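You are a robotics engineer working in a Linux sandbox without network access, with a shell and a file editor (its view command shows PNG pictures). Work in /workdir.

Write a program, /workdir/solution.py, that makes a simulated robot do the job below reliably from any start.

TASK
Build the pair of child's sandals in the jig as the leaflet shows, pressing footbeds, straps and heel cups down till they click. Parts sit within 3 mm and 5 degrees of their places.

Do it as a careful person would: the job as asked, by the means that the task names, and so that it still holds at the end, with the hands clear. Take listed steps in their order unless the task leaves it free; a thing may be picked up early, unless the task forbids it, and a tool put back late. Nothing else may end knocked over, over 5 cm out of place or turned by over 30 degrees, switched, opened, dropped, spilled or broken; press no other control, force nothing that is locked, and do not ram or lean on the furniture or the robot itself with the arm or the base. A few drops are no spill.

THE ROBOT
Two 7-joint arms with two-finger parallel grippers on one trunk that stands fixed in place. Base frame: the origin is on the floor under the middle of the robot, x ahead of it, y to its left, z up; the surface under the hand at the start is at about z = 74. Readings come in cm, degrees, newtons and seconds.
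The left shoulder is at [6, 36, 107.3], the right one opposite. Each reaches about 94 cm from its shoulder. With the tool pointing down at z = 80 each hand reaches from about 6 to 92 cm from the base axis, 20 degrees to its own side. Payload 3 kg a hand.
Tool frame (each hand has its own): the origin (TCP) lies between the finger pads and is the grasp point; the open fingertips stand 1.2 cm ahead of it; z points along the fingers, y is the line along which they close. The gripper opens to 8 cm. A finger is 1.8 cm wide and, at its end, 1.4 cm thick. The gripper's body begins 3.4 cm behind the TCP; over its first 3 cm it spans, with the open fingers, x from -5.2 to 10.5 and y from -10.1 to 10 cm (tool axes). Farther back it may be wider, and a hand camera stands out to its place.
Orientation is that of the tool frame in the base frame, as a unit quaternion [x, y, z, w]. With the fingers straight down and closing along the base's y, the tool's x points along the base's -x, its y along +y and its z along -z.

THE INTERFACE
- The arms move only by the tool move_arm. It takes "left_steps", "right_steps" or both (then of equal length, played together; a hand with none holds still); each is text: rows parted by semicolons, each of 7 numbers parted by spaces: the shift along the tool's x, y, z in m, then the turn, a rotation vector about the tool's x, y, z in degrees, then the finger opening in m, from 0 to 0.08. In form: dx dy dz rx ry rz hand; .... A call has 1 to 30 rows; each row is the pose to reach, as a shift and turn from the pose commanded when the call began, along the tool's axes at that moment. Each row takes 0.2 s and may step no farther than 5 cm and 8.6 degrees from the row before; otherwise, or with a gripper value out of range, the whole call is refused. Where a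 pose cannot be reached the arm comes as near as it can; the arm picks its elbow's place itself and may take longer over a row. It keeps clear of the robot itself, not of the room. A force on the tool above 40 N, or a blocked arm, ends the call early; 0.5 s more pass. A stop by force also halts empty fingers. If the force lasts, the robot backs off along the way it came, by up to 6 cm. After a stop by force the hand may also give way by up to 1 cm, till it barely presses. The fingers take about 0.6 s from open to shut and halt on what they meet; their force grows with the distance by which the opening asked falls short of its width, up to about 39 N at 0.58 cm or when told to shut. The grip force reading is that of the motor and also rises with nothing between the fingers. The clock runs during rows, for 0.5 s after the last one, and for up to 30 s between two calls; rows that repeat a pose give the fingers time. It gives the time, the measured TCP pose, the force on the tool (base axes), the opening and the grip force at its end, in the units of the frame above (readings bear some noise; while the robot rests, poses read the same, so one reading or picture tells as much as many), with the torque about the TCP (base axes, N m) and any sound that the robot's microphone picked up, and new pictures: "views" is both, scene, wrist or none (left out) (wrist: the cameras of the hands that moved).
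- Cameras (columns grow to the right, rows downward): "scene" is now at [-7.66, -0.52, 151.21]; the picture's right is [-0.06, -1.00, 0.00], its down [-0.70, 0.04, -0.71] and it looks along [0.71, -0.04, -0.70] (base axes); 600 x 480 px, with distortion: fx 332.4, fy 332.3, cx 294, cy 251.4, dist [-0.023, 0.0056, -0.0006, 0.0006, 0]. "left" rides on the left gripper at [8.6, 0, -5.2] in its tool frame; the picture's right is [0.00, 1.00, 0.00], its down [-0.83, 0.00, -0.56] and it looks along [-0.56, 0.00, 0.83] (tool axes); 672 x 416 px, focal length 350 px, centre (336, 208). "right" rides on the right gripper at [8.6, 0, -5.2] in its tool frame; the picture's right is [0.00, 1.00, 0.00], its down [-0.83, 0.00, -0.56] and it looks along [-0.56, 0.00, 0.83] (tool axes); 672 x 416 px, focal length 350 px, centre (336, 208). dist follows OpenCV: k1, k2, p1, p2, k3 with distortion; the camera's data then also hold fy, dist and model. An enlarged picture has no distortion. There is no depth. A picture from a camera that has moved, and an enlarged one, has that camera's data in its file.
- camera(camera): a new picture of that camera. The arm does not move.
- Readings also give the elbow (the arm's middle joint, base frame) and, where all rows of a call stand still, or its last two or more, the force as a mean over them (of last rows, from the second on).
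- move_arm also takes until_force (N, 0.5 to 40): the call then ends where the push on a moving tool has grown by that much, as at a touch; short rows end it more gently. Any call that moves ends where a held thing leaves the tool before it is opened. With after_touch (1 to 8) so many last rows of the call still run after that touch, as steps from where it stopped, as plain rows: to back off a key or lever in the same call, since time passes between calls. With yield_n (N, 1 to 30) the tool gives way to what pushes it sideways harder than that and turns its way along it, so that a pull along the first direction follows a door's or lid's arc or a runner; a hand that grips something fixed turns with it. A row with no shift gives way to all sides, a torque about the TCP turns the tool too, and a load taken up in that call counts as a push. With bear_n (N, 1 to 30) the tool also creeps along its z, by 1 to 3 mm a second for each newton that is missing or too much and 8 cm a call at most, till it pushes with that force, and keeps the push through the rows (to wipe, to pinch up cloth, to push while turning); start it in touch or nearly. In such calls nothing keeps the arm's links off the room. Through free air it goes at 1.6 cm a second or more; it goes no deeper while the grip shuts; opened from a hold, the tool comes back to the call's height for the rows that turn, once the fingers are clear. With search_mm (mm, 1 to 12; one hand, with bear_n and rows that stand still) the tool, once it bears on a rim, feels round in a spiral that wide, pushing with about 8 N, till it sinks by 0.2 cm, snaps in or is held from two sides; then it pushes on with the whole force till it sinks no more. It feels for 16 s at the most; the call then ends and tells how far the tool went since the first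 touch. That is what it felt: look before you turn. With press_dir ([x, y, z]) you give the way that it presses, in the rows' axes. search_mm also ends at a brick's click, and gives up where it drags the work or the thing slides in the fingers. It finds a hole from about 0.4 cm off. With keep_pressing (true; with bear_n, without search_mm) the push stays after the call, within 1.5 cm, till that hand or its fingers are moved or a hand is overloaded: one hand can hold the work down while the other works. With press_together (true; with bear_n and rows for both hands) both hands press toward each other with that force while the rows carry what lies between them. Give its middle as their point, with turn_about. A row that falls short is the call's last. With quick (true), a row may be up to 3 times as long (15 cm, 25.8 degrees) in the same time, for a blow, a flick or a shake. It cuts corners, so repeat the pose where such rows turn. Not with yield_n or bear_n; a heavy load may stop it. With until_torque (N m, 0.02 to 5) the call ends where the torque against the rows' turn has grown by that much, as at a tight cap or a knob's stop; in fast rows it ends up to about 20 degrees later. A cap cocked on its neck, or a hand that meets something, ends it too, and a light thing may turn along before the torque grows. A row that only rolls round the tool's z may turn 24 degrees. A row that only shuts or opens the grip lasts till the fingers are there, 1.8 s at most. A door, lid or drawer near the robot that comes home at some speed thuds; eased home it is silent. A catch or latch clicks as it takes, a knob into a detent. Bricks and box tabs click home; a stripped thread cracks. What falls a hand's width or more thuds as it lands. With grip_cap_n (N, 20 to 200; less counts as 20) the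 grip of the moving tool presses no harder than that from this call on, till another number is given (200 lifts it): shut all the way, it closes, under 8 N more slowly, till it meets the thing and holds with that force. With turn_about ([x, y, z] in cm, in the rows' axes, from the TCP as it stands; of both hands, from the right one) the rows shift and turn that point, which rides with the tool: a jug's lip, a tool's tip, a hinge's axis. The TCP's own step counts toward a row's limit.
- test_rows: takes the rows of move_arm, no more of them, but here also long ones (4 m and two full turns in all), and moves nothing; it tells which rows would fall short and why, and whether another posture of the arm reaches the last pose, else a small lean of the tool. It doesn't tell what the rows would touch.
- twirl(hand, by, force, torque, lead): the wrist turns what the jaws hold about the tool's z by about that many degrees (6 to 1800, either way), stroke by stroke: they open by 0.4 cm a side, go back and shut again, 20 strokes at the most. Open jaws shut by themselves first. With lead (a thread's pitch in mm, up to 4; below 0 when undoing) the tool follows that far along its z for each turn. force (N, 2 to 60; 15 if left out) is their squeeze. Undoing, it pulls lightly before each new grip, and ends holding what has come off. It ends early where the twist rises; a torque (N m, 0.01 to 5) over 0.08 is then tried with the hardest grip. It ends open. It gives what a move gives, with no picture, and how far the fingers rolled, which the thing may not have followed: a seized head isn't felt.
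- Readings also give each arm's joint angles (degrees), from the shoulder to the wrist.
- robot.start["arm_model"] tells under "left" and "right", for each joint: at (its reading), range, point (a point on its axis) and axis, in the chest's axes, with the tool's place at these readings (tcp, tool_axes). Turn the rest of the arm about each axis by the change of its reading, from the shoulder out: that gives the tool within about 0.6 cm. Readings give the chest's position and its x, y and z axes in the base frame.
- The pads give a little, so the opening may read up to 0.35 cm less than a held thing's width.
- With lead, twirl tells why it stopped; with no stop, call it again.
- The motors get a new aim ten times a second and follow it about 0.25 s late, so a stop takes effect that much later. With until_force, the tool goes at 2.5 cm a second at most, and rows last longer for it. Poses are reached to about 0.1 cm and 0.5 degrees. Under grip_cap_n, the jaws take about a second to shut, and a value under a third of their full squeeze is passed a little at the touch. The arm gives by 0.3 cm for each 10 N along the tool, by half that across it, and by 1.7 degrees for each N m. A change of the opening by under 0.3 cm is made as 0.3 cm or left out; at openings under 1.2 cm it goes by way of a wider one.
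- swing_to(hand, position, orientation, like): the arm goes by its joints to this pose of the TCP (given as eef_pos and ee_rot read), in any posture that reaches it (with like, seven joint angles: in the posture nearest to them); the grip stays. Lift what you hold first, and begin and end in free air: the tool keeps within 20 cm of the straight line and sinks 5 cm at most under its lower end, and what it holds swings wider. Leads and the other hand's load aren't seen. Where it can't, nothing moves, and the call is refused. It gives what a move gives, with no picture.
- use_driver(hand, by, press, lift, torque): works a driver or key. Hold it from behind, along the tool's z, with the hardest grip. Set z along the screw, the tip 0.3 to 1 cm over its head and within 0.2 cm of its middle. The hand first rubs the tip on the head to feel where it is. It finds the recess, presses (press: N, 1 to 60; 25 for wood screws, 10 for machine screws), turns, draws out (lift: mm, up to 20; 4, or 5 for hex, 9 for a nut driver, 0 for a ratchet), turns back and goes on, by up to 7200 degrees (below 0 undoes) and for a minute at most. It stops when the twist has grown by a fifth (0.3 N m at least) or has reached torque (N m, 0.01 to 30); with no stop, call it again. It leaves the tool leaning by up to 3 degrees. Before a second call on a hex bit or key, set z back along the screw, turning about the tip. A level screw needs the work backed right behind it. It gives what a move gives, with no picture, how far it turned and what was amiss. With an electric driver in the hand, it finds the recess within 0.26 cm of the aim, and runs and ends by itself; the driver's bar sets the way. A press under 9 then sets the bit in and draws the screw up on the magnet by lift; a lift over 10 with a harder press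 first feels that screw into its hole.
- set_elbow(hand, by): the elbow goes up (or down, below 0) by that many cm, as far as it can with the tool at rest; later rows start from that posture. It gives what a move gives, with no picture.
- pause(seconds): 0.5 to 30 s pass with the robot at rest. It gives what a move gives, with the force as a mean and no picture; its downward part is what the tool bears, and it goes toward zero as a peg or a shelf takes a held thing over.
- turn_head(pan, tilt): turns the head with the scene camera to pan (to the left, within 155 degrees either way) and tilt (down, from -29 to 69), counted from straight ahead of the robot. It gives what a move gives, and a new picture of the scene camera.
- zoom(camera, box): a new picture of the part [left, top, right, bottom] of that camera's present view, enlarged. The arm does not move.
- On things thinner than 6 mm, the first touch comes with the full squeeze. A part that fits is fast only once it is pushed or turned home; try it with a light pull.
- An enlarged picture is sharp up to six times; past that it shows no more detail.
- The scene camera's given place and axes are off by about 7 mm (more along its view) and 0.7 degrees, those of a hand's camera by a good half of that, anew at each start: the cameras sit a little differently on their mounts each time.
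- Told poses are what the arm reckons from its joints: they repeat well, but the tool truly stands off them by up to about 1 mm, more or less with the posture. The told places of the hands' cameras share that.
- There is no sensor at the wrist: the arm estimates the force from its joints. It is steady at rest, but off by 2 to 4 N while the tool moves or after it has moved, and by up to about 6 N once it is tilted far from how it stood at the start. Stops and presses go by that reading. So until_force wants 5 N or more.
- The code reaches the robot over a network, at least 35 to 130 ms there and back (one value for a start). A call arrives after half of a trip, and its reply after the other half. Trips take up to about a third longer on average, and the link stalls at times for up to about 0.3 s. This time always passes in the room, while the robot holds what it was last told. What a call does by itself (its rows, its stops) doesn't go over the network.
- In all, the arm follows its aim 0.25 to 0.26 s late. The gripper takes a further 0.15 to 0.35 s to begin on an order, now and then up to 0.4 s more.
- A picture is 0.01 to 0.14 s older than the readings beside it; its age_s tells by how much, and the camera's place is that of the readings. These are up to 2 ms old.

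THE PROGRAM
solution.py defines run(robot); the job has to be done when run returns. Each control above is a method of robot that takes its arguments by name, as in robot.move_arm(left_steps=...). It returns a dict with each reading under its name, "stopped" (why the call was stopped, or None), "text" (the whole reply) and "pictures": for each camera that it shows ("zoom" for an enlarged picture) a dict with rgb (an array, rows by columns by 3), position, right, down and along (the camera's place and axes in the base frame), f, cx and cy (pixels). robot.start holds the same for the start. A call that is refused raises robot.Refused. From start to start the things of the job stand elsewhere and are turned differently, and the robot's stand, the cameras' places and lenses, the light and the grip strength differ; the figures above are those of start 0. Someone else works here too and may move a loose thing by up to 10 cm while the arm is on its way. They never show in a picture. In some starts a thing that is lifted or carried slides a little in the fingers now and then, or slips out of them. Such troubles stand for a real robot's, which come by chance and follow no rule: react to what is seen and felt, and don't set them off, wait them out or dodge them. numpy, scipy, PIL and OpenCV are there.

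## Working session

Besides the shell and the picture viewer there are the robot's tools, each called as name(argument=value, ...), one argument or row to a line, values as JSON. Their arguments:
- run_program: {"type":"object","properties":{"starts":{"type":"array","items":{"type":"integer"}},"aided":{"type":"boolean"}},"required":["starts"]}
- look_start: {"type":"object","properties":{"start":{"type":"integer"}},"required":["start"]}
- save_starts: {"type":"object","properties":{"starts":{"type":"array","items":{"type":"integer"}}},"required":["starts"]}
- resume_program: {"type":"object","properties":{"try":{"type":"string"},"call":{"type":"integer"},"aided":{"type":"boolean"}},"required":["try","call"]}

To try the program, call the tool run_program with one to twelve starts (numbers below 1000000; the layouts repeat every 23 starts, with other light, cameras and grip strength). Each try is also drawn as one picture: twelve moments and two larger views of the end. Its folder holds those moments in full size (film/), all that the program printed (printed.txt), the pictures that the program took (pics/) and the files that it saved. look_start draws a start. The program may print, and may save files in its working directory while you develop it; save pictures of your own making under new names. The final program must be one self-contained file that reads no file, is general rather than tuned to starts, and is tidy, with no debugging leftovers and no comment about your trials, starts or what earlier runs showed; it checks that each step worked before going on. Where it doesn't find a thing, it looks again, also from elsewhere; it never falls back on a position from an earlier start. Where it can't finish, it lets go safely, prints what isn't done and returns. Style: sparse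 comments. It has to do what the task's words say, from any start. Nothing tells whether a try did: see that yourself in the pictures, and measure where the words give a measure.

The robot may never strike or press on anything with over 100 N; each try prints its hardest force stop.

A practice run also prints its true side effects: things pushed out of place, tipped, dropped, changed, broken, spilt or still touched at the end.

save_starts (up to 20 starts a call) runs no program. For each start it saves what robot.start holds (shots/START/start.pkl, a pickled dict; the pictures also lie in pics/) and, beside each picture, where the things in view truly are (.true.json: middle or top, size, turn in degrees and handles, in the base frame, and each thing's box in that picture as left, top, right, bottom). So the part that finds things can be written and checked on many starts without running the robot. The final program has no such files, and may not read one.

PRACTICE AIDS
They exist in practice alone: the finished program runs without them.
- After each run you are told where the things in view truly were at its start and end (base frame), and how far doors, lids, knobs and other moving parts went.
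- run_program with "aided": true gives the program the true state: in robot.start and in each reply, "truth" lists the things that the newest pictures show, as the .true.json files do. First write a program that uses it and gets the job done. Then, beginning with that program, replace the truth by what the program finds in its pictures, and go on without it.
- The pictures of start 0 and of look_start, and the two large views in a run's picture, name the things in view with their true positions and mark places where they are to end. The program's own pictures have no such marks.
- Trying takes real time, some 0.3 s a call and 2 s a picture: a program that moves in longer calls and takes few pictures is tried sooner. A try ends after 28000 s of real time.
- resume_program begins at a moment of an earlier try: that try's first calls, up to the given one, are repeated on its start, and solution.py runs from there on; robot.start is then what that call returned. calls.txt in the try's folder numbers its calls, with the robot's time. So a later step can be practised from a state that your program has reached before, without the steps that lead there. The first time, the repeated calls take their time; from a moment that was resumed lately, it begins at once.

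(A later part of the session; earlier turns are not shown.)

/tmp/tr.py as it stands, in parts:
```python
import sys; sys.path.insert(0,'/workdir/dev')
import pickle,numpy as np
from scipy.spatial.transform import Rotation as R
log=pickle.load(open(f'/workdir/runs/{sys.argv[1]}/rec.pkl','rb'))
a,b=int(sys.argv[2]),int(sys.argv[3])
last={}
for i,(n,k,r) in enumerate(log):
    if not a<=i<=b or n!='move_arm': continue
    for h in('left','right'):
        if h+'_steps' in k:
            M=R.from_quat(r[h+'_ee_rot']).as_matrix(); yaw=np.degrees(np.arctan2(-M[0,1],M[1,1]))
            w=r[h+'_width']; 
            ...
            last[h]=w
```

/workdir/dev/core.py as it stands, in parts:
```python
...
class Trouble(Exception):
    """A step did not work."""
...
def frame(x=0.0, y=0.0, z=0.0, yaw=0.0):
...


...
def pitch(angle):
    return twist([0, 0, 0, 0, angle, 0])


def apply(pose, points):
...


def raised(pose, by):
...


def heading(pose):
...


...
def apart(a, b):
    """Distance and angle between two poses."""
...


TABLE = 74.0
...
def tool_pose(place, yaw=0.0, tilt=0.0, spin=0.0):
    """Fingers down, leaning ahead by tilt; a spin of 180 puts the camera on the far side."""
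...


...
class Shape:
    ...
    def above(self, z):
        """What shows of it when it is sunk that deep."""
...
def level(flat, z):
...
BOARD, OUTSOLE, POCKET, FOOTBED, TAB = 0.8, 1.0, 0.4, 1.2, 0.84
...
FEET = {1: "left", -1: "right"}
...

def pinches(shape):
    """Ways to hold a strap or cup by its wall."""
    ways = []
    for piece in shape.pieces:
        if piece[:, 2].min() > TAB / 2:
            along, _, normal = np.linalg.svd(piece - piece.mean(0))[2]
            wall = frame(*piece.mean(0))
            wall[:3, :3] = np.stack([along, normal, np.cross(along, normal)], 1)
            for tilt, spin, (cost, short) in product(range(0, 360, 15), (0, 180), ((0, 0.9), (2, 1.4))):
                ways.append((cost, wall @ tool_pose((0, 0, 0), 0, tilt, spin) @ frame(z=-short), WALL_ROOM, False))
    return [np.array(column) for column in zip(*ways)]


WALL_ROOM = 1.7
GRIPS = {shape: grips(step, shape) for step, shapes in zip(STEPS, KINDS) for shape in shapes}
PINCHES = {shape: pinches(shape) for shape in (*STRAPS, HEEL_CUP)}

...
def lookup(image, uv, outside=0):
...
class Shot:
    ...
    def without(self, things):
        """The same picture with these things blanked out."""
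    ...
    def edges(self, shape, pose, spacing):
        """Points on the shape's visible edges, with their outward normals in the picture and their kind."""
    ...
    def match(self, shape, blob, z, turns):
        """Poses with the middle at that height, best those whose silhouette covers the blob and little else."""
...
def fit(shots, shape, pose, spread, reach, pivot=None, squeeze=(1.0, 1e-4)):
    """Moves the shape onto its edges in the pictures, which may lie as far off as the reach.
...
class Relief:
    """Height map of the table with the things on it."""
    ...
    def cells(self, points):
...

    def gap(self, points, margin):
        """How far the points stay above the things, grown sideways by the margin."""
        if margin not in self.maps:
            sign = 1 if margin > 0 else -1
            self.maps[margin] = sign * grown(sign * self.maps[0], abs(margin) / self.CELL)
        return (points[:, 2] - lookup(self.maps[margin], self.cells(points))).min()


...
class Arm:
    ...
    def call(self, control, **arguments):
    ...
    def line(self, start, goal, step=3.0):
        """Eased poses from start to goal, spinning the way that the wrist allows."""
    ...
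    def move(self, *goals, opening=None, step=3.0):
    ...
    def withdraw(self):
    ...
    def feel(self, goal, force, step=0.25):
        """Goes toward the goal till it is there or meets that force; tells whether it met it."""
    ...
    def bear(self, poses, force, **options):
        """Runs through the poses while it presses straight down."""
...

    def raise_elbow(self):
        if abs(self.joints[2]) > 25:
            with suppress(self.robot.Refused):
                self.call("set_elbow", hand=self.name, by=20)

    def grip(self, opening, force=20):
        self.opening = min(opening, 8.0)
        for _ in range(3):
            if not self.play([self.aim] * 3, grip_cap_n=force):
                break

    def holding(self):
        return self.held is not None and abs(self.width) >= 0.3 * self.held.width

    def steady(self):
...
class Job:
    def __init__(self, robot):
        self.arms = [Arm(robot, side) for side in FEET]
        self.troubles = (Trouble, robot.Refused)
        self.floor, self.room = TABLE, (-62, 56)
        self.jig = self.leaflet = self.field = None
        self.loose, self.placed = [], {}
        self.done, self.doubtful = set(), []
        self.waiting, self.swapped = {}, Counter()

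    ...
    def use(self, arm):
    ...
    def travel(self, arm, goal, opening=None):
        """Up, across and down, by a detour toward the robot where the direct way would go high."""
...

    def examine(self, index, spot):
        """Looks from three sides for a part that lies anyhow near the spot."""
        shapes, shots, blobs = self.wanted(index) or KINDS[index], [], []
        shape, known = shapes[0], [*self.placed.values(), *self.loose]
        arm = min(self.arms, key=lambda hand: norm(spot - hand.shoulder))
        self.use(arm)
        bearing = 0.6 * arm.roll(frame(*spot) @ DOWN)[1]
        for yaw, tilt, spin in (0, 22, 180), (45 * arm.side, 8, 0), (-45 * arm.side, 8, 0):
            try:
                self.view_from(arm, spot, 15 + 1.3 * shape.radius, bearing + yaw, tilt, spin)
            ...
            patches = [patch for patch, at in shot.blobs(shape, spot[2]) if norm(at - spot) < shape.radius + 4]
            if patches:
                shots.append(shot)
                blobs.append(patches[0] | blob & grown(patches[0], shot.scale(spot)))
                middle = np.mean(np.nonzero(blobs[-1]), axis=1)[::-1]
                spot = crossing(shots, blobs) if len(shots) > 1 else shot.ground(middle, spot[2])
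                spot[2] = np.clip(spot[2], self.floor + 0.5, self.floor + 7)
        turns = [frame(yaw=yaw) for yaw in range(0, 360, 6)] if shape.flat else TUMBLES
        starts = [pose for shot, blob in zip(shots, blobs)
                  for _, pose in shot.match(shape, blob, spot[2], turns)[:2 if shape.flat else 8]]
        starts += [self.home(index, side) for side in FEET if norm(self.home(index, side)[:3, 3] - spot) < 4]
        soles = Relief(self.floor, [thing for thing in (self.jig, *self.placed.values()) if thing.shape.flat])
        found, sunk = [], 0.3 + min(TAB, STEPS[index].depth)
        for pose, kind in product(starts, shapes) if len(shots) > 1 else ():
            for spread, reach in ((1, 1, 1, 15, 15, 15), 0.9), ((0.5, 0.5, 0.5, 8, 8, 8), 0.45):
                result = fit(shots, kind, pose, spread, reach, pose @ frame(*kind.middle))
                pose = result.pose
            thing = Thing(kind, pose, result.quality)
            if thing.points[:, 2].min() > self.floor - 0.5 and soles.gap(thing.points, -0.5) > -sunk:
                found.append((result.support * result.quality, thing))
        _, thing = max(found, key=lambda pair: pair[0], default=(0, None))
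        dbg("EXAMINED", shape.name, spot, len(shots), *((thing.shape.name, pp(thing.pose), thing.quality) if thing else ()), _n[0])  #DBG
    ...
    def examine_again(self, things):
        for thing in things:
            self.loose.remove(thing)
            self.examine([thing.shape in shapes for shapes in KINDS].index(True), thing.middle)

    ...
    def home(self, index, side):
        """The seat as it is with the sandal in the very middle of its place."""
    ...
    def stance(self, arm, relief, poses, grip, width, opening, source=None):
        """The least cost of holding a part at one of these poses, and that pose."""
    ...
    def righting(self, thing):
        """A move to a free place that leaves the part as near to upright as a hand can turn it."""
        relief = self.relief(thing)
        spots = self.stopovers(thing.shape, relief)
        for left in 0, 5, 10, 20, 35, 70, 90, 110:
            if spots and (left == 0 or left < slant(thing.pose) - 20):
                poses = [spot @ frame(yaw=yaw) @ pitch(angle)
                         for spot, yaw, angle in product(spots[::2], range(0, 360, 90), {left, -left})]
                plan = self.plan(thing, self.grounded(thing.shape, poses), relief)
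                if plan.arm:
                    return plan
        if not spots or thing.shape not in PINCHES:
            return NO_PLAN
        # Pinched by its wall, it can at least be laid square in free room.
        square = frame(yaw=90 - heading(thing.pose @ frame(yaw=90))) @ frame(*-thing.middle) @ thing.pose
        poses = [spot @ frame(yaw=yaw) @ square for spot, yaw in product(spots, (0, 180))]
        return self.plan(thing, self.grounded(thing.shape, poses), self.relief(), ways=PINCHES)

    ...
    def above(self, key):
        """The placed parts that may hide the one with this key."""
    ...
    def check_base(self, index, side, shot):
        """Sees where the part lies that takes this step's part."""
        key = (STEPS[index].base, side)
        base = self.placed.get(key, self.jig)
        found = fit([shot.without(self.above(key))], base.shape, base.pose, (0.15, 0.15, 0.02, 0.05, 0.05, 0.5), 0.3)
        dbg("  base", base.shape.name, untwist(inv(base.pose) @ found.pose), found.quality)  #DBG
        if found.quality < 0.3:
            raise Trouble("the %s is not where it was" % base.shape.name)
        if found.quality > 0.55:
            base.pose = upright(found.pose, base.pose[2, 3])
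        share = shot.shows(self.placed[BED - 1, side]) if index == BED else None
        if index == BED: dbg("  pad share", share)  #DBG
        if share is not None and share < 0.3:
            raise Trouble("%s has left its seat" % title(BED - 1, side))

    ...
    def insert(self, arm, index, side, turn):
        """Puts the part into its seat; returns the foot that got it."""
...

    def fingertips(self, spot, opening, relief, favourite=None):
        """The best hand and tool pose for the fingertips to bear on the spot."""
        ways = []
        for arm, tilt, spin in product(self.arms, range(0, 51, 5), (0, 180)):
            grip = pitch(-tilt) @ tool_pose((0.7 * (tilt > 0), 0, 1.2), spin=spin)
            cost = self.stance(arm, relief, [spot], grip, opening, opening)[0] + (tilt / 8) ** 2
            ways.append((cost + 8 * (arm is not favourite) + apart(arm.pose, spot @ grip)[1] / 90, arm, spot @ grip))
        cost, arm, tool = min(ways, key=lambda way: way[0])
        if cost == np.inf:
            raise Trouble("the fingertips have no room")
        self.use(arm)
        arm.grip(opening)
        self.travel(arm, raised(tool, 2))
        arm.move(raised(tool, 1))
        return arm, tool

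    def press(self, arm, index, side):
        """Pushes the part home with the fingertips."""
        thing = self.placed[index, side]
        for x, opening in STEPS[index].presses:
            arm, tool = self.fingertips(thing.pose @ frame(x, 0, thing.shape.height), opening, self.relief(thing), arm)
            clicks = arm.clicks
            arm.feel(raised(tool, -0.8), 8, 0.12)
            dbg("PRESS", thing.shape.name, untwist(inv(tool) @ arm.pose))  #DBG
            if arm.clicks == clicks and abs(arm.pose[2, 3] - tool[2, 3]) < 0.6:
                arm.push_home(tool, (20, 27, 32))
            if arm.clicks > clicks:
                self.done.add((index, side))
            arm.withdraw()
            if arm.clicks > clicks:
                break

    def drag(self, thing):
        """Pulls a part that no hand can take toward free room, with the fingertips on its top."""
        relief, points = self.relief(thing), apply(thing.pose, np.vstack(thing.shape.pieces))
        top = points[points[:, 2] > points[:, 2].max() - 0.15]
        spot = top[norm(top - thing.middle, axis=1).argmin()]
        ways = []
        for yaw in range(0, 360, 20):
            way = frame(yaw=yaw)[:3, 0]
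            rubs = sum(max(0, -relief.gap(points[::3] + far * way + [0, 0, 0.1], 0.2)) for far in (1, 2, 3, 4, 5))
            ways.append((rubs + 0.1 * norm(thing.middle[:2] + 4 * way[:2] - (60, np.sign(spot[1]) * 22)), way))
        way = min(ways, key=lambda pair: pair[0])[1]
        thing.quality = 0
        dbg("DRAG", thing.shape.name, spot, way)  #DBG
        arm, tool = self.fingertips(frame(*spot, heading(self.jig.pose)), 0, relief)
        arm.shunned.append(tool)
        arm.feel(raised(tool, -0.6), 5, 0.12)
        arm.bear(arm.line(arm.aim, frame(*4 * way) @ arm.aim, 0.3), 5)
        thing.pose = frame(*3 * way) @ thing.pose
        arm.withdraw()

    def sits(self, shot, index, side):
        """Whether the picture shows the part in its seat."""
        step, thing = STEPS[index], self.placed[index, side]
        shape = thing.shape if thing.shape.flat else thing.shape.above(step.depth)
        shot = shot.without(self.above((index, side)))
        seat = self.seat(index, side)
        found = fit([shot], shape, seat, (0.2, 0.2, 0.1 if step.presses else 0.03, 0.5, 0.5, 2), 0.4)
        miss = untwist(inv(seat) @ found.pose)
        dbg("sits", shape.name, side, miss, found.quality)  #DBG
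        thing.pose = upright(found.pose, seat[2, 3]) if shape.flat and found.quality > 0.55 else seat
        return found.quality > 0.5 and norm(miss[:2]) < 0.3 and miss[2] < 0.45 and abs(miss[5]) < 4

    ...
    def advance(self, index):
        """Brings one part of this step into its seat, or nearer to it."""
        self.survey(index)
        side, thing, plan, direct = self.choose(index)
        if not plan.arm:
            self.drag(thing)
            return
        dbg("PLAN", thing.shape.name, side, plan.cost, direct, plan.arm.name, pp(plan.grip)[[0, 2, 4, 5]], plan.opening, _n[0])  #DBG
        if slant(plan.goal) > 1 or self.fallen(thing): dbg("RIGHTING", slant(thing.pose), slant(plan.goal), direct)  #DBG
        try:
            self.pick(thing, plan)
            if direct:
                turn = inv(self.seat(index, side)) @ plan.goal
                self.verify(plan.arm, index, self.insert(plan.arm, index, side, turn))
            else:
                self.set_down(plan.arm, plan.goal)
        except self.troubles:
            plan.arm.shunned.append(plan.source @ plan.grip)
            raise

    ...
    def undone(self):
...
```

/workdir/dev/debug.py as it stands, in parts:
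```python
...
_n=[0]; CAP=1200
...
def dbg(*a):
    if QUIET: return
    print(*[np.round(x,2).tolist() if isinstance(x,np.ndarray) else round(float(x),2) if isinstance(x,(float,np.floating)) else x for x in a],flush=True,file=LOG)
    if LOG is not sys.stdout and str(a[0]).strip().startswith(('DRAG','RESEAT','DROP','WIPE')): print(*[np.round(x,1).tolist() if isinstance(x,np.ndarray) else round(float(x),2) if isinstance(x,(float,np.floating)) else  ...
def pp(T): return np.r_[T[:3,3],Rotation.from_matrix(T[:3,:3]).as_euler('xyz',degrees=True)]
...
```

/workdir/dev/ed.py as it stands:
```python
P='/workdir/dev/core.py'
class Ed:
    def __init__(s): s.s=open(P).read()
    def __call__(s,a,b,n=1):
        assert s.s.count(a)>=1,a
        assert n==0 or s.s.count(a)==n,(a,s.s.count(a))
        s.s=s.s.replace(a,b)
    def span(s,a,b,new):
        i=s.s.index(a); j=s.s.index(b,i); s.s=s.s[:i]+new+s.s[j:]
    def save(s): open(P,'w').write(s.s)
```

View /tmp/m.png

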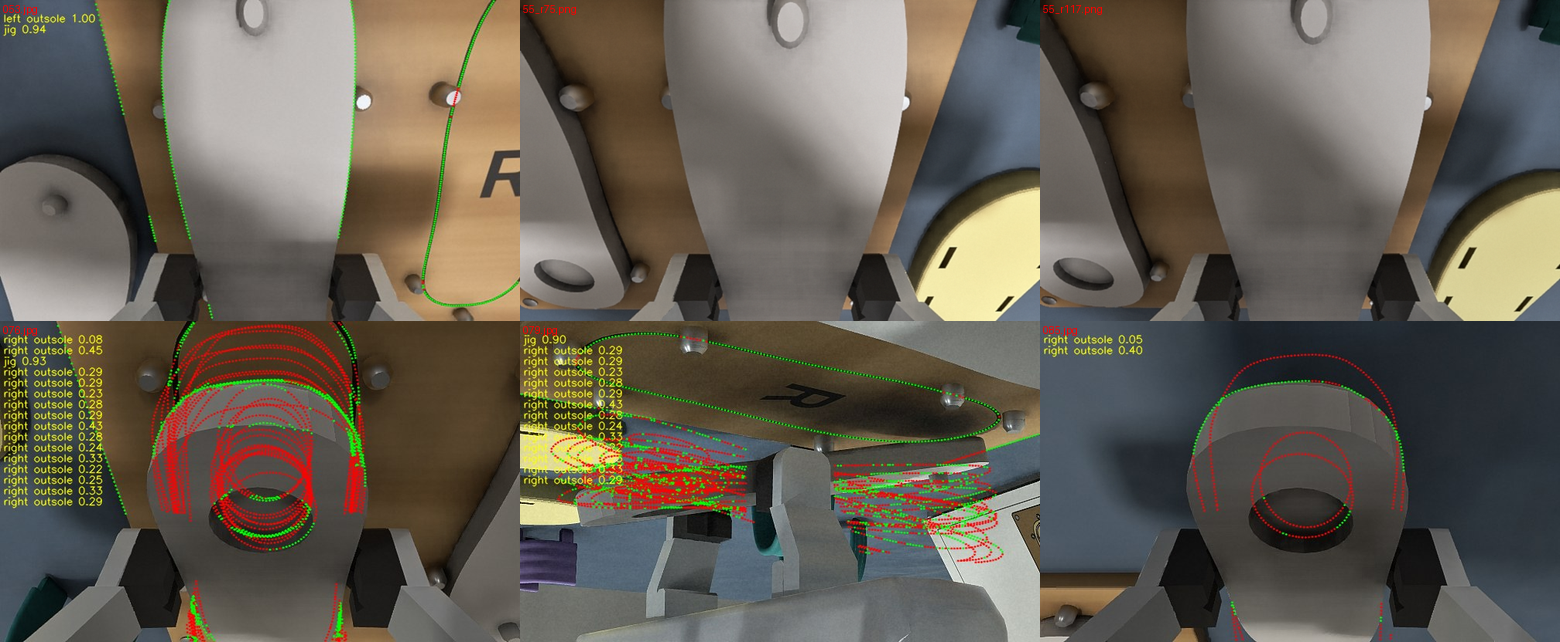

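```bash
cd /workdir && cut -c1-200 runs/036_start51/log.txt | sed -n '/held thing left/,$p' | grep -v "^sits\|^sandal" | head -50; cut -c1-200 runs/036_start58/log.txt | grep "EXAMINED\|PLAN" | sed -n '1,3p;20,26p'; cut -c1-200 runs/036_start5[67]/log.txt | grep "EXAMINED.*\(sole\|bed\)\|RIGHTING"
```

```text
     [363] stopped in row 18 (right hand): the held thing left the tool; the commanded pose is now the measured one
TROUBLE stopped in row 18 (right hand): the held thing left the tool 363
EXAMINED heel cup [72.26, -19.71, 75.25] 3 heel cup [70.23, -19.33, 74.64, 38.09, 89.67, 28.98] 0.98 383
AUDIT [] [(5, 1), (5, -1)]
DRAG heel cup [71.05, -19.47, 76.83] [-0.94, -0.34, 0.0]
     [394] stopped in row 11 (right hand): force
EXAMINED heel cup [72.48, -20.01, 75.08] 3 heel cup [70.33, -19.65, 74.63, -4.29, 89.63, -12.99] 0.98 404
DRAG heel cup [71.15, -19.77, 76.82] [-1.0, 0.0, 0.0]
     [408] stopped in row 9 (right hand): force
EXAMINED heel cup [72.55, -20.13, 75.06] 3 heel cup [70.39, -19.77, 74.65, -17.81, 89.67, -26.37] 0.97 417
DRAG heel cup [71.21, -19.89, 76.84] [-1.0, 0.0, 0.0]
     [421] stopped in row 11 (right hand): force
EXAMINED heel cup [72.72, -20.31, 75.07] 3 heel cup [70.55, -19.93, 74.67, 115.36, 89.92, 106.47] 0.98 432
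DRAG heel cup [71.38, -20.06, 76.86] [-1.0, 0.0, 0.0]
     [436] stopped in row 9 (right hand): force
EXAMINED heel cup [69.71, -19.97, 75.54] 3 heel cup [70.63, -20.15, 73.95, -0.23, -0.13, -11.8] 0.99 445
PLAN heel cup 1 9.46 True right [-0.4, 3.34, 20.0, 180.0] 5.88 445
pick heel cup right [70.63, -20.16, 73.91, 0.08, 0.06, -11.71] 0.99
  gripped [0.15, -0.02, -0.01, -0.17, -0.19, -0.48] 1.0 3.29 -0.02
  grip 1 [0.02, 0.03, 0.04, -0.01, -0.55, 0.05] 0.75 13.25 4.44 -0.01 458
  base left footbed [0.03, 0.01, -0.04, -0.0, -0.01, -0.02] 0.91
  grip 1 [-0.0, -0.0, 0.06, -0.05, -1.53, 0.1] 0.77 13.23 4.44 -0.0 461
  base left footbed [-0.0, 0.0, -0.08, -0.0, 0.02, -0.06] 0.9
     [464] stopped in row 8 (right hand): force
  in [0.03, -0.03, 0.79, -0.17, -0.2, -0.23] [-0.5, -0.4, 0.5]
     [465] stopped in row 8 (right hand): force
  again [0.0, 0.03, 0.74, -0.09, -0.09, 0.01] [-1.1, -1.1, -0.4]
     [466] the right tool went since the first touch: [-0.2, -0.02, -0.02]
  SEARCHED [-0.22, 0.02, 0.08, 0.46, -0.57, 0.91] [2.9, -5.7, 7.7]
     [468] heard: snap | stopped in row 11 (right hand): force
  pressed 18 [0.08, 0.04, -0.05] [1.0, -0.4, 1.9]
  centred [-0.01, 0.09, -0.05, 0.38, -0.79, 0.66] [-2.6, -1.1, 3.3]
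  base left footbed [0.06, 0.05, -0.03, -0.0, -0.0, 0.2] 0.88
PLAN heel cup -1 5.06 True right [-0.4, 2.94, 20.0, 180.0] 5.88 472
pick heel cup right [87.94, -36.89, 73.96, -0.02, 0.04, 33.94] 0.99
  gripped [0.1, 0.02, 0.01, 0.17, -0.21, 0.41] 1.0 3.27 -0.01
  grip 1 [0.01, -0.0, -0.0, 0.05, -0.37, -0.34] 0.95 14.59 4.44 0.0 485
  base right footbed [0.02, -0.03, -0.05, -0.0, -0.01, -0.14] 0.93
  grip 1 [0.03, -0.01, 0.02, -0.06, -0.12, 0.04] 0.97 15.05 4.44 -0.0 488
  base right footbed [-0.0, -0.01, -0.05, 0.01, -0.03, -0.01] 0.94
     [491] stopped in row 12 (right hand): force
  in [0.07, 0.07, 0.12, -0.06, -0.06, -0.05] [-0.2, 0.1, 0.9]
     [493] heard: snap | stopped in row 11 (right hand): force
  pressed 18 [-0.02, 0.03, -0.02] [-1.2, -0.5, 1.9]
  centred [0.02, 0.03, -0.02, 0.05, -0.42, -0.03] [-0.8, -0.5, 2.9]
  base right footbed [0.1, 0.05, -0.03, -0.0, -0.01, 0.02] 0.94
AUDIT [] []
PLAN left outsole 1 0.85 True left [-1.5, 1.42, 0.0, 180.0] 7.23 40
PLAN right outsole -1 2.27 True right [-1.55, 1.56, 10.0, 180.0] 7.23 62
EXAMINED right outsole [68.2, 10.46, 74.42] 3 right outsole [68.55, 10.41, 74.32, -8.32, -0.86, 3.61] 0.74 92
EXAMINED right outsole [68.15, 10.45, 74.42] 3 right outsole [68.55, 10.4, 74.32, -8.14, -0.8, 3.6] 0.74 491
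EXAMINED right outsole [68.12, 10.49, 74.42] 3 right outsole [68.54, 10.39, 74.32, -8.54, -0.72, 3.61] 0.74 515
EXAMINED right outsole [68.13, 10.49, 74.42] 3 right outsole [68.55, 10.39, 74.37, -8.93, -0.71, 3.58] 0.75 539
EXAMINED right outsole [67.36, 13.16, 74.42] 3 right outsole [67.62, 13.25, 74.31, -8.03, -0.64, 2.07] 1.0 566
EXAMINED right outsole [66.96, 13.75, 74.42] 3 right outsole [67.2, 13.83, 73.9, -0.18, -0.05, 0.63] 1.0 583
PLAN right outsole -1 12.14 True right [-4.58, 1.61, -15.0, -0.0] 6.87 583
PLAN heel pad 1 0.06 True left [0.0, 1.82, 0.0, 180.0] 3.4 607
EXAMINED left outsole [73.53, 9.84, 75.27] 3 left outsole [71.89, 11.16, 75.33, 10.37, -0.82, 2.12] 1.0 68
EXAMINED left outsole [72.35, 10.05, 75.3] 3 left outsole [71.25, 11.3, 75.45, 11.68, -0.91, 6.6] 1.0 82
EXAMINED left outsole [71.25, 9.76, 74.96] 3 left outsole [70.96, 11.05, 75.42, 11.5, -0.89, 7.79] 1.0 95
EXAMINED left outsole [70.19, 9.65, 74.8] 3 left outsole [70.5, 10.97, 75.4, 11.2, -0.94, 6.95] 1.0 109
EXAMINED left outsole [69.4, 9.64, 74.73] 3 left outsole [70.07, 10.93, 75.38, 6.19, -2.85, 6.5] 1.0 123
RIGHTING 6.81 0.0 True
EXAMINED left footbed [75.84, -1.99, 75.26] 3 left footbed [75.97, -2.05, 75.76, -4.43, -0.37, 5.02] 0.96 246
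EXAMINED left footbed [75.02, -1.81, 75.24] 3 left footbed [75.1, -1.85, 75.75, -4.47, -0.56, 2.53] 0.97 267
EXAMINED left footbed [74.0, -1.69, 75.34] 3 left footbed [74.1, -1.72, 75.88, 0.22, -0.18, 4.3] 0.96 281
RIGHTING 0.28 0.0 True
EXAMINED left outsole [75.31, 0.51, 75.01] 3 left outsole [75.45, 0.54, 75.5, 11.91, -0.65, -0.49] 0.99 70
EXAMINED left outsole [74.72, 0.15, 74.96] 3 left outsole [75.02, 0.44, 75.44, 10.41, -0.01, -0.77] 0.99 85
EXAMINED left outsole [74.36, 0.58, 74.97] 3 left outsole [74.66, 0.9, 75.49, 11.0, 0.14, 0.91] 1.0 99
EXAMINED left outsole [73.83, 1.68, 74.96] 3 left outsole [74.09, 1.89, 75.47, -17.14, 0.54, 6.07] 0.98 116
RIGHTING 17.14 0.0 True
RIGHTING 89.82 0.0 False
```

```bash
cd /workdir && python3 - <<'E'
import sys; sys.path.insert(0,'/workdir/dev')
from ed import Ed
e=Ed()
# edgewise grips
e.span('def pinches(shape):','WALL_ROOM = 1.7','''def pinches(shape):
    """Ways to hold a strap or cup by the two faces of its wall or by its two rims."""
    ways = []
    for piece in shape.pieces:
        if piece[:, 2].min() > TAB / 2:
            along, _, normal = np.linalg.svd(piece - piece.mean(0))[2]
            wall = frame(*piece.mean(0))
            wall[:3, :3] = np.stack([along, normal, np.cross(along, normal)], 1)
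            band = np.ptp(piece @ along)
            kinds = (0, 0, 0.9, WALL_ROOM), (2, 0, 1.4, WALL_ROOM), (1, 90, 0.2, band), (3, 90, 0.7, band)
            for tilt, spin, (cost, yaw, short, width) in product(range(0, 360, 15), (0, 180), kinds):
                ways.append((cost, wall @ tool_pose((0, 0, 0), yaw, tilt, spin) @ frame(z=-short), width, False))
    return [np.array(column) for column in zip(*ways)]


''')
e('''    def gap(self, points, margin):
        """How far the points stay above the things, grown sideways by the margin."""''','''    def gaps(self, points, margin):
        """How far the points stay above the things, grown sideways by the margin."""''')
e('''        return (points[:, 2] - lookup(self.maps[margin], self.cells(points))).min()
''','''        return points[:, 2] - lookup(self.maps[margin], self.cells(points))

    def gap(self, points, margin):
        return self.gaps(points, margin).min()
''')
# posture
e('''    def raise_elbow(self):
        if abs(self.joints[2]) > 25:
            with suppress(self.robot.Refused):
                self.call("set_elbow", hand=self.name, by=20)
''','''    def raise_elbow(self):
        """Undoes the drift of the shoulder's joints, which would swing the elbow out."""
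        with suppress(self.robot.Refused):
            if abs(self.joints[2]) > 25:
                self.call("set_elbow", hand=self.name, by=20)
        with suppress(self.robot.Refused):
            if abs(self.joints[2]) > 30 and not self.held and self.pose[2, 3] > TABLE + 16:
                like = self.joints + self.joints[2] * np.array([1, 0, -1, 0, 0, 0, 0])
                dbg("SWING", self.name, self.joints, pp(self.pose), _n[0])  #DBG
                self.call("swing_to", hand=self.name, position=self.aim[:3, 3].tolist(), like=like.tolist(),
                          orientation=Rotation.from_matrix(self.aim[:3, :3]).as_quat().tolist())
                dbg("  swung", self.joints, pp(self.pose))  #DBG
                self.aim, self.moves = self.pose, 0
''')
# examine with hints
e('''    def examine(self, index, spot):
        """Looks from three sides for a part that lies anyhow near the spot."""''','''    def examine(self, index, spot, *guesses):
        """Looks from three sides for a part that lies anyhow near the spot."""''')
e('''        starts = [pose for shot, blob in zip(shots, blobs)
                  for _, pose in shot.match(shape, blob, spot[2], turns)[:2 if shape.flat else 8]]
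        starts += [self.home(index, side) for side in FEET if norm(self.home(index, side)[:3, 3] - spot) < 4]
''','''        starts = [self.home(index, side) for side in FEET if norm(self.home(index, side)[:3, 3] - spot) < 4]
        for shot, blob in zip(shots, blobs):
            for z in (spot[2], self.floor + 1.5) if shape.flat else spot[2:]:
                starts += [pose for _, pose in shot.match(shape, blob, z, turns)[:2 if shape.flat else 8]]
''')
e('product(starts, shapes) if len','product([*guesses, *starts], shapes) if len')
e('''.index(True), thing.middle)''','''.index(True), thing.middle, thing.pose)''')
# hidden base
e('''        found = fit([shot.without(self.above(key))], base.shape, base.pose, (0.15, 0.15, 0.02, 0.05, 0.05, 0.5), 0.3)
''','''        bare = shot.without(self.above(key))
        found = fit([bare], base.shape, base.pose, (0.15, 0.15, 0.02, 0.05, 0.05, 0.5), 0.3)
''')
e('''        if found.quality < 0.3:
            raise Trouble("the %s is not where it was" % base.shape.name)''','''        if found.quality < 0.3 and len(bare.edges(base.shape, base.pose, 5)[0]) > 40:
            raise Trouble("the %s is not where it was" % base.shape.name)''')
# fingertips / drag
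e.span('    def fingertips(self','    def press(self','''    def fingertips(self, spot, opening, relief, favourite=None):
        """The best hand and tool pose for the fingertips to bear on the spot, if there are any."""
        ways = []
        for arm, tilt, spin in product(self.arms, range(0, 51, 5), (0, 180)):
            grip = pitch(-tilt) @ tool_pose((0.7 * (tilt > 0), 0, 1.2), spin=spin)
            cost = self.stance(arm, relief, [spot], grip, opening, opening)[0] + (tilt / 8) ** 2
            ways.append((cost + 8 * (arm is not favourite) + apart(arm.pose, spot @ grip)[1] / 90, arm, spot @ grip))
        cost, arm, tool = min(ways, key=lambda way: way[0])
        return (arm, tool) if cost < np.inf else (None, None)

    def poise(self, arm, tool, opening):
        if not arm:
            raise Trouble("the fingertips have no room")
        self.use(arm)
        arm.grip(opening)
        self.travel(arm, raised(tool, 2))
        arm.move(raised(tool, 1))

''')
e('''self.relief(thing), arm)
            clicks = arm.clicks
''','''self.relief(thing), arm)
            self.poise(arm, tool, opening)
            clicks = arm.clicks
''')
e.span('    def drag(self','    def sits(self','''    def shoves(self, thing):
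        """Ways to slide a part toward free room, best first: the place of the fingertips, their way and their press."""
        relief, points, middle = self.relief(thing), thing.points, thing.middle
        top = points[points[:, 2] > points[:, 2].max() - 0.15].mean(0)
        if thing.shape.flat:
            top = apply(thing.pose, np.array([0, 0, np.vstack(thing.shape.pieces)[:, 2].max()]))
        ways = []
        for yaw in range(0, 360, 15):
            way, across = frame(yaw=yaw)[:3, :2].T
            end = middle + 4 * way
            cost = sum(3 * (relief.gaps(points + far * way, 0) < -0.2).mean() for far in range(1, 5))
            cost += sum((relief.gaps(level((points + 4 * way)[:, :2], self.floor), margin) < -0.2).mean()
                        for margin in (2.4, 5))
            cost += 0.2 * max(0, -cv2.pointPolygonTest(self.field, end[:2].tolist(), True)) + 0.03 * end[0]
            ways.append((cost + 0.5, top, way, 5))
            lane = points[abs((points - middle) @ across) < 1.2] - middle
            if len(lane):
                rear = lane[lane @ way < (lane @ way).min() + 0.6] + middle
                spot = middle + way * ((lane @ way).min() - 2)
                spot[2] += 0.3 - relief.gap(spot + np.outer(range(7), way), 1.8)
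                if spot[2] < rear[:, 2].max() - 0.35:
                    ways.append((cost, spot, way, 0))

        def merit(cost, spot, way, _):
            return cost + sum(norm(spot - at) < 1.5 and way @ along > 0.8 for at, along in self.shoved)

        return [way[1:] for way in sorted(ways, key=lambda way: merit(*way))]

    def shove(self, thing):
        """Slides a part that no hand can take, with the fingertips behind it or on its top."""
        whole, others = self.relief(), self.relief(thing)
        for (spot, way, force), yaw in product(self.shoves(thing), (0, 90)):
            arm, tool = self.fingertips(frame(*spot, heading(self.jig.pose) + yaw), 0, others if force else whole)
            if arm:
                break
        dbg("DRAG", thing.shape.name, spot, way, force, yaw)  #DBG
        thing.quality = 0
        self.shoved.append((spot, way))
        self.poise(arm, tool, 0)
        if force:
            arm.feel(raised(tool, -0.6), force, 0.12)
            arm.bear(arm.line(arm.aim, frame(*4 * way) @ arm.aim, 0.3), force)
        elif not arm.feel(tool, 6):
            arm.feel(frame(*4.7 * way) @ tool, 8)
        thing.pose = frame(*0.8 * (arm.pose - tool)[:2, 3]) @ thing.pose
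        arm.withdraw()

''')
e('self.drag(thing)','self.shove(thing)')
e('''        self.waiting, self.swapped = {}, Counter()''','''        self.waiting, self.swapped, self.shoved = {}, Counter(), []''')
e('''        # Pinched by its wall, it can''','''        # Held by its wall, it can''')
e.save()
E
cat dev/t_snap.py; for a in "036_start51 372" "036_start52 60" "036_start58 82"; do set -- $a; python3 dev/tr.py $1 $(($2-8)) $(($2+3)) | cut -c1-130; echo; done
```

```text
import types,time,os,sys
os.environ.update(OVER='0',REPLAY='1'); os.chdir('/tmp/rp')
exec(open('/workdir/solution.py').read())
job=Job(types.SimpleNamespace(start=_S['start'],Refused=KeyError)); job.prepare()
for _ in range(4):
    t=time.time(); side,thing,plan,direct=job.choose(job.undone()[0][0]); print(side,direct,plan.cost,plan.width,plan.arm and plan.arm.name,time.time()-t)
    if not plan.arm or direct: break
    print(pp(plan.source@plan.grip).round(1),pp(plan.goal@plan.grip).round(1),slant(plan.goal)); thing.pose=raised(plan.goal,-0.3)
364 move r 5  t635.5 [67.89, -14.1, 87.02] [0.1, -0.1, -6.1] F [-0.5, 0.9, -0.4] M [-0.17, -0.05, -0.05] w 0.0 0.0  
365 move l 3 {'grip_cap_n': 20} t640.1 [60.08, 38.99, 95.95] [0.0, 0.1, 0.0] F [-0.9, -2.7, -0.5] M [0.18, -0.02, -0.01] w 0.0 28.
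366 move l 3 {'grip_cap_n': 20} t642.2 [60.08, 38.99, 95.95] [0.0, 0.1, 0.0] F [-0.9, -2.6, -0.6] M [0.18, -0.02, 0.0] w 7.98 0.0 
367 move r 3 {'grip_cap_n': 20} t643.4 [67.89, -14.1, 87.01] [0.1, -0.1, -6.1] F [-0.6, 1.0, -0.4] M [-0.18, -0.07, -0.04] w 0.0 0
368 move r 3 {'grip_cap_n': 20} t645.6 [67.89, -14.1, 87.01] [0.1, -0.1, -6.1] F [-0.5, 0.9, -0.4] M [-0.16, -0.06, -0.04] w 8.0 0
369 move r 10  t648.2 [59.91, -39.02, 95.91] [0.2, -0.2, -0.3] F [-0.5, 1.2, -1.3] M [-0.23, 0.12, 0.22] w 8.0 0.1  
370 set_ l 1 {'hand': 'left', 'by': 20} t649.1 [60.08, 38.99, 95.95] [0.0, 0.1, 0.0] F [-0.5, -1.9, -0.4] M [0.09, 0.03, -0.07] w 
371 move l 6  t650.9 [60.03, 25.0, 99.98] [-0.0, -2.7, 0.2] F [-0.4, -1.7, -2.2] M [0.14, 0.04, 0.03] w 7.98 0.1  
372 camera {}
373 move l 6  t652.9 [60.09, 39.04, 95.96] [-0.1, 0.1, -0.1] F [-0.6, -1.9, -0.2] M [0.11, -0.03, 0.0] w 7.98 0.1  
374 move r 4  t654.4 [59.96, -32.0, 99.99] [0.0, -3.0, 0.0] F [-1.3, 0.5, 0.3] M [-0.14, -0.16, 0.05] w 8.0 0.0  
375 camera {}

52 move l 3  t89.6 [70.23, 7.45, 78.97] [-0.1, 0.1, 4.0] F [-1.1, -0.5, 1.4] M [0.1, 0.03, -0.08] w 6.8 0.0  
53 move l 2  t90.6 [70.29, 7.46, 83.96] [-0.1, 0.2, 4.0] F [0.1, 0.1, 0.6] M [-0.04, 0.16, 0.03] w 6.8 0.0  
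54 move l 4  t94.9 [70.27, 7.45, 84.0] [-0.1, 0.1, 4.0] F [-0.3, 0.3, 0.9] M [-0.05, 0.08, -0.02] w 0.03 0.1  
55 move l 3  t96.1 [70.26, 7.43, 87.02] [-0.1, 0.1, 4.0] F [-0.7, -0.2, 1.0] M [0.12, 0.0, -0.02] w 0.03 0.1  
56 move l 3 {'grip_cap_n': 20} t97.3 [70.26, 7.43, 87.0] [-0.1, 0.1, 4.0] F [-0.7, -0.2, 1.0] M [0.13, -0.01, -0.03] w 0.03 0.1  
57 move l 3 {'grip_cap_n': 20} t99.4 [70.26, 7.42, 87.0] [-0.1, 0.1, 4.0] F [-0.7, -0.3, 1.0] M [0.12, -0.01, -0.02] w 7.99 0.1  
58 move r 3 {'grip_cap_n': 20} t103.8 [60.01, -39.0, 96.01] [-0.2, -0.1, 0.1] F [-0.3, 0.0, -0.1] M [-0.16, -0.36, 0.05] w 0.0 0.1
59 move r 3 {'grip_cap_n': 20} t105.5 [60.01, -39.0, 96.01] [-0.2, -0.1, 0.1] F [-0.5, 0.0, 0.0] M [-0.15, -0.38, 0.06] w 7.99 0.0
60 move l 9  t108.0 [59.93, 25.01, 99.9] [0.1, -3.1, -0.1] F [0.3, -0.6, 0.8] M [0.05, 0.12, -0.03] w 7.99 0.0  
61 camera {}
62 move l 30  t115.1 [66.75, 10.98, 93.88] [9.7, 16.3, -162.8] F [0.3, 1.3, 0.5] M [-0.1, 0.14, -0.03] w 7.99 0.0  
63 move l 11  t117.8 [67.97, 8.44, 92.77] [0.0, 21.9, 165.6] F [1.0, 1.5, 0.7] M [0.03, 0.26, -0.18] w 7.99 0.1  

74 move r 3  t124.1 [67.13, 10.63, 80.7] [0.1, -10.0, 5.7] F [-1.0, 1.8, 0.8] M [-0.2, -0.05, -0.08] w 6.8 0.0  
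75 move r 2  t125.0 [67.11, 10.63, 85.67] [0.1, -10.0, 5.7] F [-0.5, -0.4, 0.8] M [0.16, 0.02, -0.06] w 6.8 0.1  
76 move r 4  t128.8 [67.12, 10.64, 85.72] [0.1, -10.0, 5.7] F [-0.4, -1.0, 0.9] M [0.17, 0.01, -0.04] w 0.0 23.1  
77 move r 2  t129.8 [67.01, 10.63, 86.88] [0.1, -10.0, 5.7] F [-0.7, -0.7, -1.6] M [0.03, -0.02, -0.11] w 0.0 24.1  
78 move l 3 {'grip_cap_n': 20} t133.7 [60.08, 39.06, 95.84] [-0.3, 0.1, -0.2] F [-0.1, 1.1, 0.7] M [-0.08, 0.02, 0.1] w 0.03 0.0  
79 move l 3 {'grip_cap_n': 20} t135.7 [60.08, 39.06, 95.84] [-0.3, 0.1, -0.2] F [-0.1, 1.1, 0.7] M [-0.07, 0.02, 0.11] w 8.0 0.2  
80 move r 3 {'grip_cap_n': 20} t136.8 [67.01, 10.64, 86.88] [0.1, -10.0, 5.7] F [-0.6, -0.9, -1.5] M [0.04, -0.01, -0.1] w 0.0 23.
81 move r 3 {'grip_cap_n': 20} t138.6 [67.01, 10.64, 86.87] [0.1, -10.0, 5.7] F [-0.6, -0.8, -1.5] M [0.04, 0.0, -0.1] w 7.98 0.0 
82 move r 17  t142.7 [59.94, -39.0, 96.03] [0.0, -0.2, -0.1] F [0.8, -0.6, 1.0] M [0.08, 0.29, -0.05] w 7.98 0.1  
83 move l 6  t144.4 [60.04, 25.02, 99.83] [0.1, -3.0, -0.3] F [1.4, 1.4, 0.1] M [-0.24, 0.09, 0.07] w 8.0 0.2  
84 camera {}
85 move l 30  t151.6 [63.66, 13.6, 93.9] [9.8, 16.6, -162.2] F [0.9, 0.7, 1.0] M [-0.23, 0.03, 0.03] w 8.0 0.1  
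```

```bash
cd /workdir
cat > dev/x_step.py <<'E'
_prep2=Job.prepare; _undone=Job.undone
def _prep3(self):
    _prep2(self); last=self.undone()[0][0]; self.undone=lambda:[k for k in _undone(self) if k[0]<=last]
Job.prepare=_prep3
E
sed -i "s/startswith(('DRAG','RESEAT','DROP','WIPE'))/startswith(('DRAG','RESEAT','DROP','WIPE','SWING','swung'))/" dev/debug.py
python3 dev/snap.py 036_start52 242; python3 dev/build.py dev/x_snap.py dev/x_step.py
```

```text
[('right outsole', [62.4, 19.8, 75.0]), ('right outsole', [64.7, 14.6, 75.0]), ('heel pad', [77.1, 35.8, 74.8]), ('heel pad', [82.4, 33.2, 74.8]), ('right footbed', [69.3, -31.7, 74.6]), ('left footbed', [65.1, -18.1, 74.6]), ('toe strap', [78.2, 21.6, 75.8]), ('toe strap', [88.0, 18.7, 75.8]), ('instep strap', [82.1, -30.3, 76.4]), ('instep strap', [83.1, -22.6, 76.4]), ('heel cup', [83.1, -38.4, 75.7]), ('heel cup', [59.6, -41.2, 75.7])] [(0, 1)]
```

resume_program(
  try="036_start52",
  call=242,
)

```text
start 52: the program ran to its end; ended at 1618 s after 307 calls; force stops 0; side effects: none; picture: runs/037_start52/film.png
truly, at the start (base frame, cm): white left-foot outsole middle [64.6, 25.6, 74.8], turned -82.0 degrees; blue heel pad middle [77.4, 35.8, 74.8], turned -86.0 degrees; white right-foot outsole middle [64.9, 14.8, 74.8], turned -70.0 degrees; blue heel pad middle [82.6, 33.3, 74.8], turned -114.0 degrees; yellow left-foot footbed middle [65.2, -18.1, 74.6], turned -74.0 degrees; pink toe strap middle [88.2, 18.8, 75.9], turned -112.0 degrees; teal instep strap middle [83.0, -22.4, 76.4], turned -99.0 degrees; purple heel cup middle [59.7, -41.2, 75.7], turned -77.0 degrees; yellow right-foot footbed middle [69.4, -31.7, 74.6], turned -89.0 degrees; pink toe strap middle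 [78.3, 21.7, 75.9], turned -85.0 degrees; teal instep strap middle [82.0, -30.2, 76.4], turned -76.0 degrees; purple heel cup middle [83.2, -38.4, 75.7], turned -122.0 degrees; door lever middle [33.4, 63.9, 102.1], turned to -0.0 degrees (shut 0.0, open 40.0)
truly, at the end (base frame, cm): white left-foot outsole middle [62.6, 13.7, 74.8], turned -89.0 degrees; blue heel pad middle [77.4, 35.8, 74.8], turned -86.0 degrees; white right-foot outsole middle [62.5, 19.8, 74.8], turned -81.0 degrees; blue heel pad middle [82.6, 33.3, 74.8], turned -114.0 degrees; yellow left-foot footbed middle [65.2, -18.1, 74.6], turned -74.0 degrees; pink toe strap middle [88.2, 18.8, 75.9], turned -112.0 degrees; teal instep strap middle [83.0, -22.4, 76.4], turned -99.0 degrees; purple heel cup middle [59.7, -41.2, 75.7], turned -77.0 degrees; yellow right-foot footbed middle [69.4, -31.7, 74.6], turned -89.0 degrees; pink toe strap middle [78.3, 21.7, 75.9], turned -85.0 degrees; teal instep strap middle [82.0, -30.2, 76.4], turned -76.0 degrees; purple heel cup middle [83.2, -38.4, 75.7], turned -122.0 degrees; door lever middle [33.4, 63.9, 102.1], turned to -0.0 degrees (shut 0.0, open 40.0)
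truly, parts that move: door lever turns from 0 (shut) to 40 (open) degrees: -0 at the start, -0 to -0 on the way, -0 at the end
 122.1]
DRAG left outsole [62.6, 13.6, 75.0] [0.0, 1.0, 0.0] 5 90
Setback: the fingertips have no room
SWING left [54.0, 5.0, -34.0, 141.9, 16.8, 28.4, -51.9] [52.7, 19.1, 91.2, -179.9, 8.3, 122.4] 156
  swung [30.8, 4.2, -11.2, 142.0, 12.6, 28.1, -48.9] [52.7, 19.1, 91.3, -179.9, 8.1, 122.2]
DRAG left outsole [62.6, 13.6, 75.0] [0.3, 1.0, 0.0] 5 90
Setback: the fingertips have no room
DRAG left outsole [62.6, 13.6, 75.0] [0.0, 1.0, 0.0] 5 90
Setback: the fingertips have no room
SWING left [59.5, 10.7, -40.5, 129.4, 19.6, 37.7, -53.1] [58.1, 17.1, 94.8, -180.0, 8.0, 122.1] 183
  swung [28.7, 8.2, -9.5, 129.8, 10.4, 36.4, -46.7] [58.0, 17.1, 94.8, 179.9, 7.9, 122.0]
DRAG left outsole [62.6, 13.6, 75.0] [0.3, 1.0, 0.0] 5 90
Setback: the fingertips have no room
DRAG left outsole [62.6, 13.6, 75.0] [0.0, 1.0, 0.0] 5 90
Setback: the fingertips have no room
SWING left [56.3, 10.1, -37.2, 129.3, 18.1, 37.7, -52.0] [58.0, 17.1, 94.9, -179.9, 7.8, 122.1] 207
  swung [26.7, 8.1, -7.5, 129.7, 9.8, 36.7, -46.1] [58.0, 17.1, 94.9, -180.0, 7.8, 122.2]
DRAG left outsole [62.6, 13.6, 75.0] [0.3, 1.0, 0.0] 5 90
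Setback: the fingertips have no room
DRAG left outsole [62.6, 13.6, 75.0] [0.0, 1.0, 0.0] 5 90
Setback: the fingertips have no room
SWING left [54.8, 10.0, -35.6, 129.4, 17.6, 37.5, -51.8] [58.1, 17.0, 94.9, 179.9, 8.0, 121.8] 231
  swung [26.9, 8.1, -7.7, 129.7, 9.8, 36.5, -46.4] [58.1, 17.1, 95.0, 179.8, 7.7, 121.9]
DRAG left outsole [62.6, 13.6, 75.0] [0.3, 1.0, 0.0] 5 90
Setback: the fingertips have no room
DRAG left outsole [62.6, 13.6, 75.0] [0.0, 1.0, 0.0] 5 90
Setback: the fingertips have no room
SWING left [55.2, 10.1, -36.2, 129.2, 17.7, 37.9, -51.5] [58.1, 17.1, 94.9, -179.9, 7.7, 122.4] 255
  swung [26.4, 8.2, -7.3, 129.6, 9.9, 36.8, -46.1] [58.1, 17.1, 94.8, -179.9, 7.7, 122.4]
DRAG left outsole [62.6, 13.6, 75.0] [0.3, 1.0, 0.0] 5 90
Setback: the fingertips have no room
DRAG left outsole [62.6, 13.6, 75.0] [0.0, 1.0, 0.0] 5 90
Setback: the fingertips have no room
SWING left [55.5, 10.0, -36.4, 129.4, 18.1, 37.7, -52.0] [58.1, 17.1, 94.9, -179.9, 8.1, 122.1] 279
  swung [25.4, 8.1, -6.3, 129.7, 9.7, 36.7, -46.1] [58.1, 17.1, 94.9, -180.0, 7.8, 122.2]
DRAG left outsole [62.6, 13.6, 75.0] [0.0, 1.0, 0.0] 5 90
Setback: the fingertips have no room
DRAG left outsole [62.6, 13.6, 75.0] [0.0, 1.0, 0.0] 5 90
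Setback: the fingertips have no room
Stopped: the left outsole took too many tries
Not done: the left outsole
Not done: the right outsole
cpu 94 calls 307
```

```bash
cd /workdir && python3 - <<'E'
import sys; sys.path.insert(0,'/workdir/dev')
from ed import Ed
e=Ed()
e('''        return self.gaps(points, margin).min()

''','''        return self.gaps(points, margin).min()


def clash(*pair):
    """Whether two things would take up the same room."""
    return all((Relief(0, [a]).gaps(b.points, -0.3) < -0.5).mean() > 0.03 for a, b in (pair, pair[::-1]))

''')
e('''                    if share is None or share > 0.4:
''','''                    if (share is None or share > 0.4) and not any(clash(thing, other) for other in keep):
''')
e('''        thing.pose = frame(*0.8 * (arm.pose - tool)[:2, 3]) @ thing.pose
''','''        thing.pose = frame(*0.8 * (arm.pose - tool)[:2, 3]) @ thing.pose
        for other in self.loose:
            other.quality *= cdist(other.points, thing.points).min() > 0.8
''')
e('''        for thing in things:
            self.loose.remove(thing)
            self.examine(''','''        for thing in things:
            self.loose.remove(thing)
            self.examine(''')
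e.save()
E
python3 dev/build.py dev/x_snap.py dev/x_step.py; head -12 runs/037_start52/log.txt | cut -c1-200
```

```text
SWING left [152.0, -10.4, -133.9, 130.1, -4.7, 37.2, -30.4] [58.03, 18.31, 95.22, -179.21, 7.11, 128.77] 1
  swung [22.9, 7.4, -4.8, 129.9, 8.1, 37.4, -39.5] [58.1, 18.3, 95.22, -179.43, 7.02, 128.6]
     [3] hardest press of base, trunk or arm so far: 37 N
     [5] hardest press of base, trunk or arm so far: 37 N
     [6] hardest press of base, trunk or arm so far: 37 N
     [8] hardest press of base, trunk or arm so far: 37 N
     [9] hardest press of base, trunk or arm so far: 37 N
     [11] hardest press of base, trunk or arm so far: 37 N
EXAMINED left outsole [61.51, 11.68, 78.5] 2 left outsole [62.63, 13.6, 74.0, 0.44, -0.11, 1.16] 0.99 12
DRAG left outsole [62.63, 13.6, 75.0] [0.0, 1.0, 0.0] 5 90
TROUBLE the fingertips have no room 12
     [13] hardest press of base, trunk or arm so far: 37 N
```

resume_program(
  try="036_start52",
  call=242,
)

```text
start 52: the program ran to its end; ended at 863 s after 103 calls; force stops 0; side effects: none; picture: runs/038_start52/film.png
truly, at the start (base frame, cm): white left-foot outsole middle [64.6, 25.6, 74.8], turned -82.0 degrees; blue heel pad middle [77.4, 35.8, 74.8], turned -86.0 degrees; white right-foot outsole middle [64.9, 14.8, 74.8], turned -70.0 degrees; blue heel pad middle [82.6, 33.3, 74.8], turned -114.0 degrees; yellow left-foot footbed middle [65.2, -18.1, 74.6], turned -74.0 degrees; pink toe strap middle [88.2, 18.8, 75.9], turned -112.0 degrees; teal instep strap middle [83.0, -22.4, 76.4], turned -99.0 degrees; purple heel cup middle [59.7, -41.2, 75.7], turned -77.0 degrees; yellow right-foot footbed middle [69.4, -31.7, 74.6], turned -89.0 degrees; pink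 toe strap middle [78.3, 21.7, 75.9], turned -85.0 degrees; teal instep strap middle [82.0, -30.2, 76.4], turned -76.0 degrees; purple heel cup middle [83.2, -38.4, 75.7], turned -122.0 degrees; door lever middle [33.4, 63.9, 102.1], turned to -0.0 degrees (shut 0.0, open 40.0)
truly, at the end (base frame, cm): white left-foot outsole middle [73.5, 3.0, 75.6], turned -87.0 degrees; blue heel pad middle [77.4, 35.8, 74.8], turned -86.0 degrees; white right-foot outsole middle [74.0, -7.4, 75.6], turned -86.0 degrees; blue heel pad middle [82.6, 33.3, 74.8], turned -114.0 degrees; yellow left-foot footbed middle [65.2, -18.1, 74.6], turned -74.0 degrees; pink toe strap middle [88.2, 18.8, 75.9], turned -112.0 degrees; teal instep strap middle [83.0, -22.4, 76.4], turned -99.0 degrees; purple heel cup middle [59.7, -41.2, 75.7], turned -77.0 degrees; yellow right-foot footbed middle [69.4, -31.7, 74.6], turned -89.0 degrees; pink toe strap middle [78.3, 21.7, 75.9], turned -85.0 degrees; teal instep strap middle [82.0, -30.2, 76.4], turned -76.0 degrees; purple heel cup middle [83.2, -38.4, 75.7], turned -122.0 degrees; door lever middle [33.4, 63.9, 102.1], turned to -0.0 degrees (shut 0.0, open 40.0)
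truly, parts that move: door lever turns from 0 (shut) to 40 (open) degrees: -0 at the start, -0 to -0 on the way, -0 at the end
SWING left [153.0, -10.3, -134.9, 130.0, -4.3, 37.3, -30.6] [58.1, 18.2, 95.3, -179.2, 7.1, 128.8] 1
  swung [20.8, 7.2, -2.7, 130.1, 7.6, 37.4, -39.1] [58.0, 18.3, 95.2, -179.5, 7.0, 128.6]
DRAG left outsole [72.1, 16.2, 74.3] [-1.0, -0.3, 0.0] 0 0
cpu 24 calls 103
```

```bash
cd /workdir; python3 dev/snap.py 036_start51 368; python3 dev/build.py dev/x_snap.py dev/x_step.py
```

```text
[('heel cup', [87.2, -37.3, 75.7])] [(5, 1)]
```

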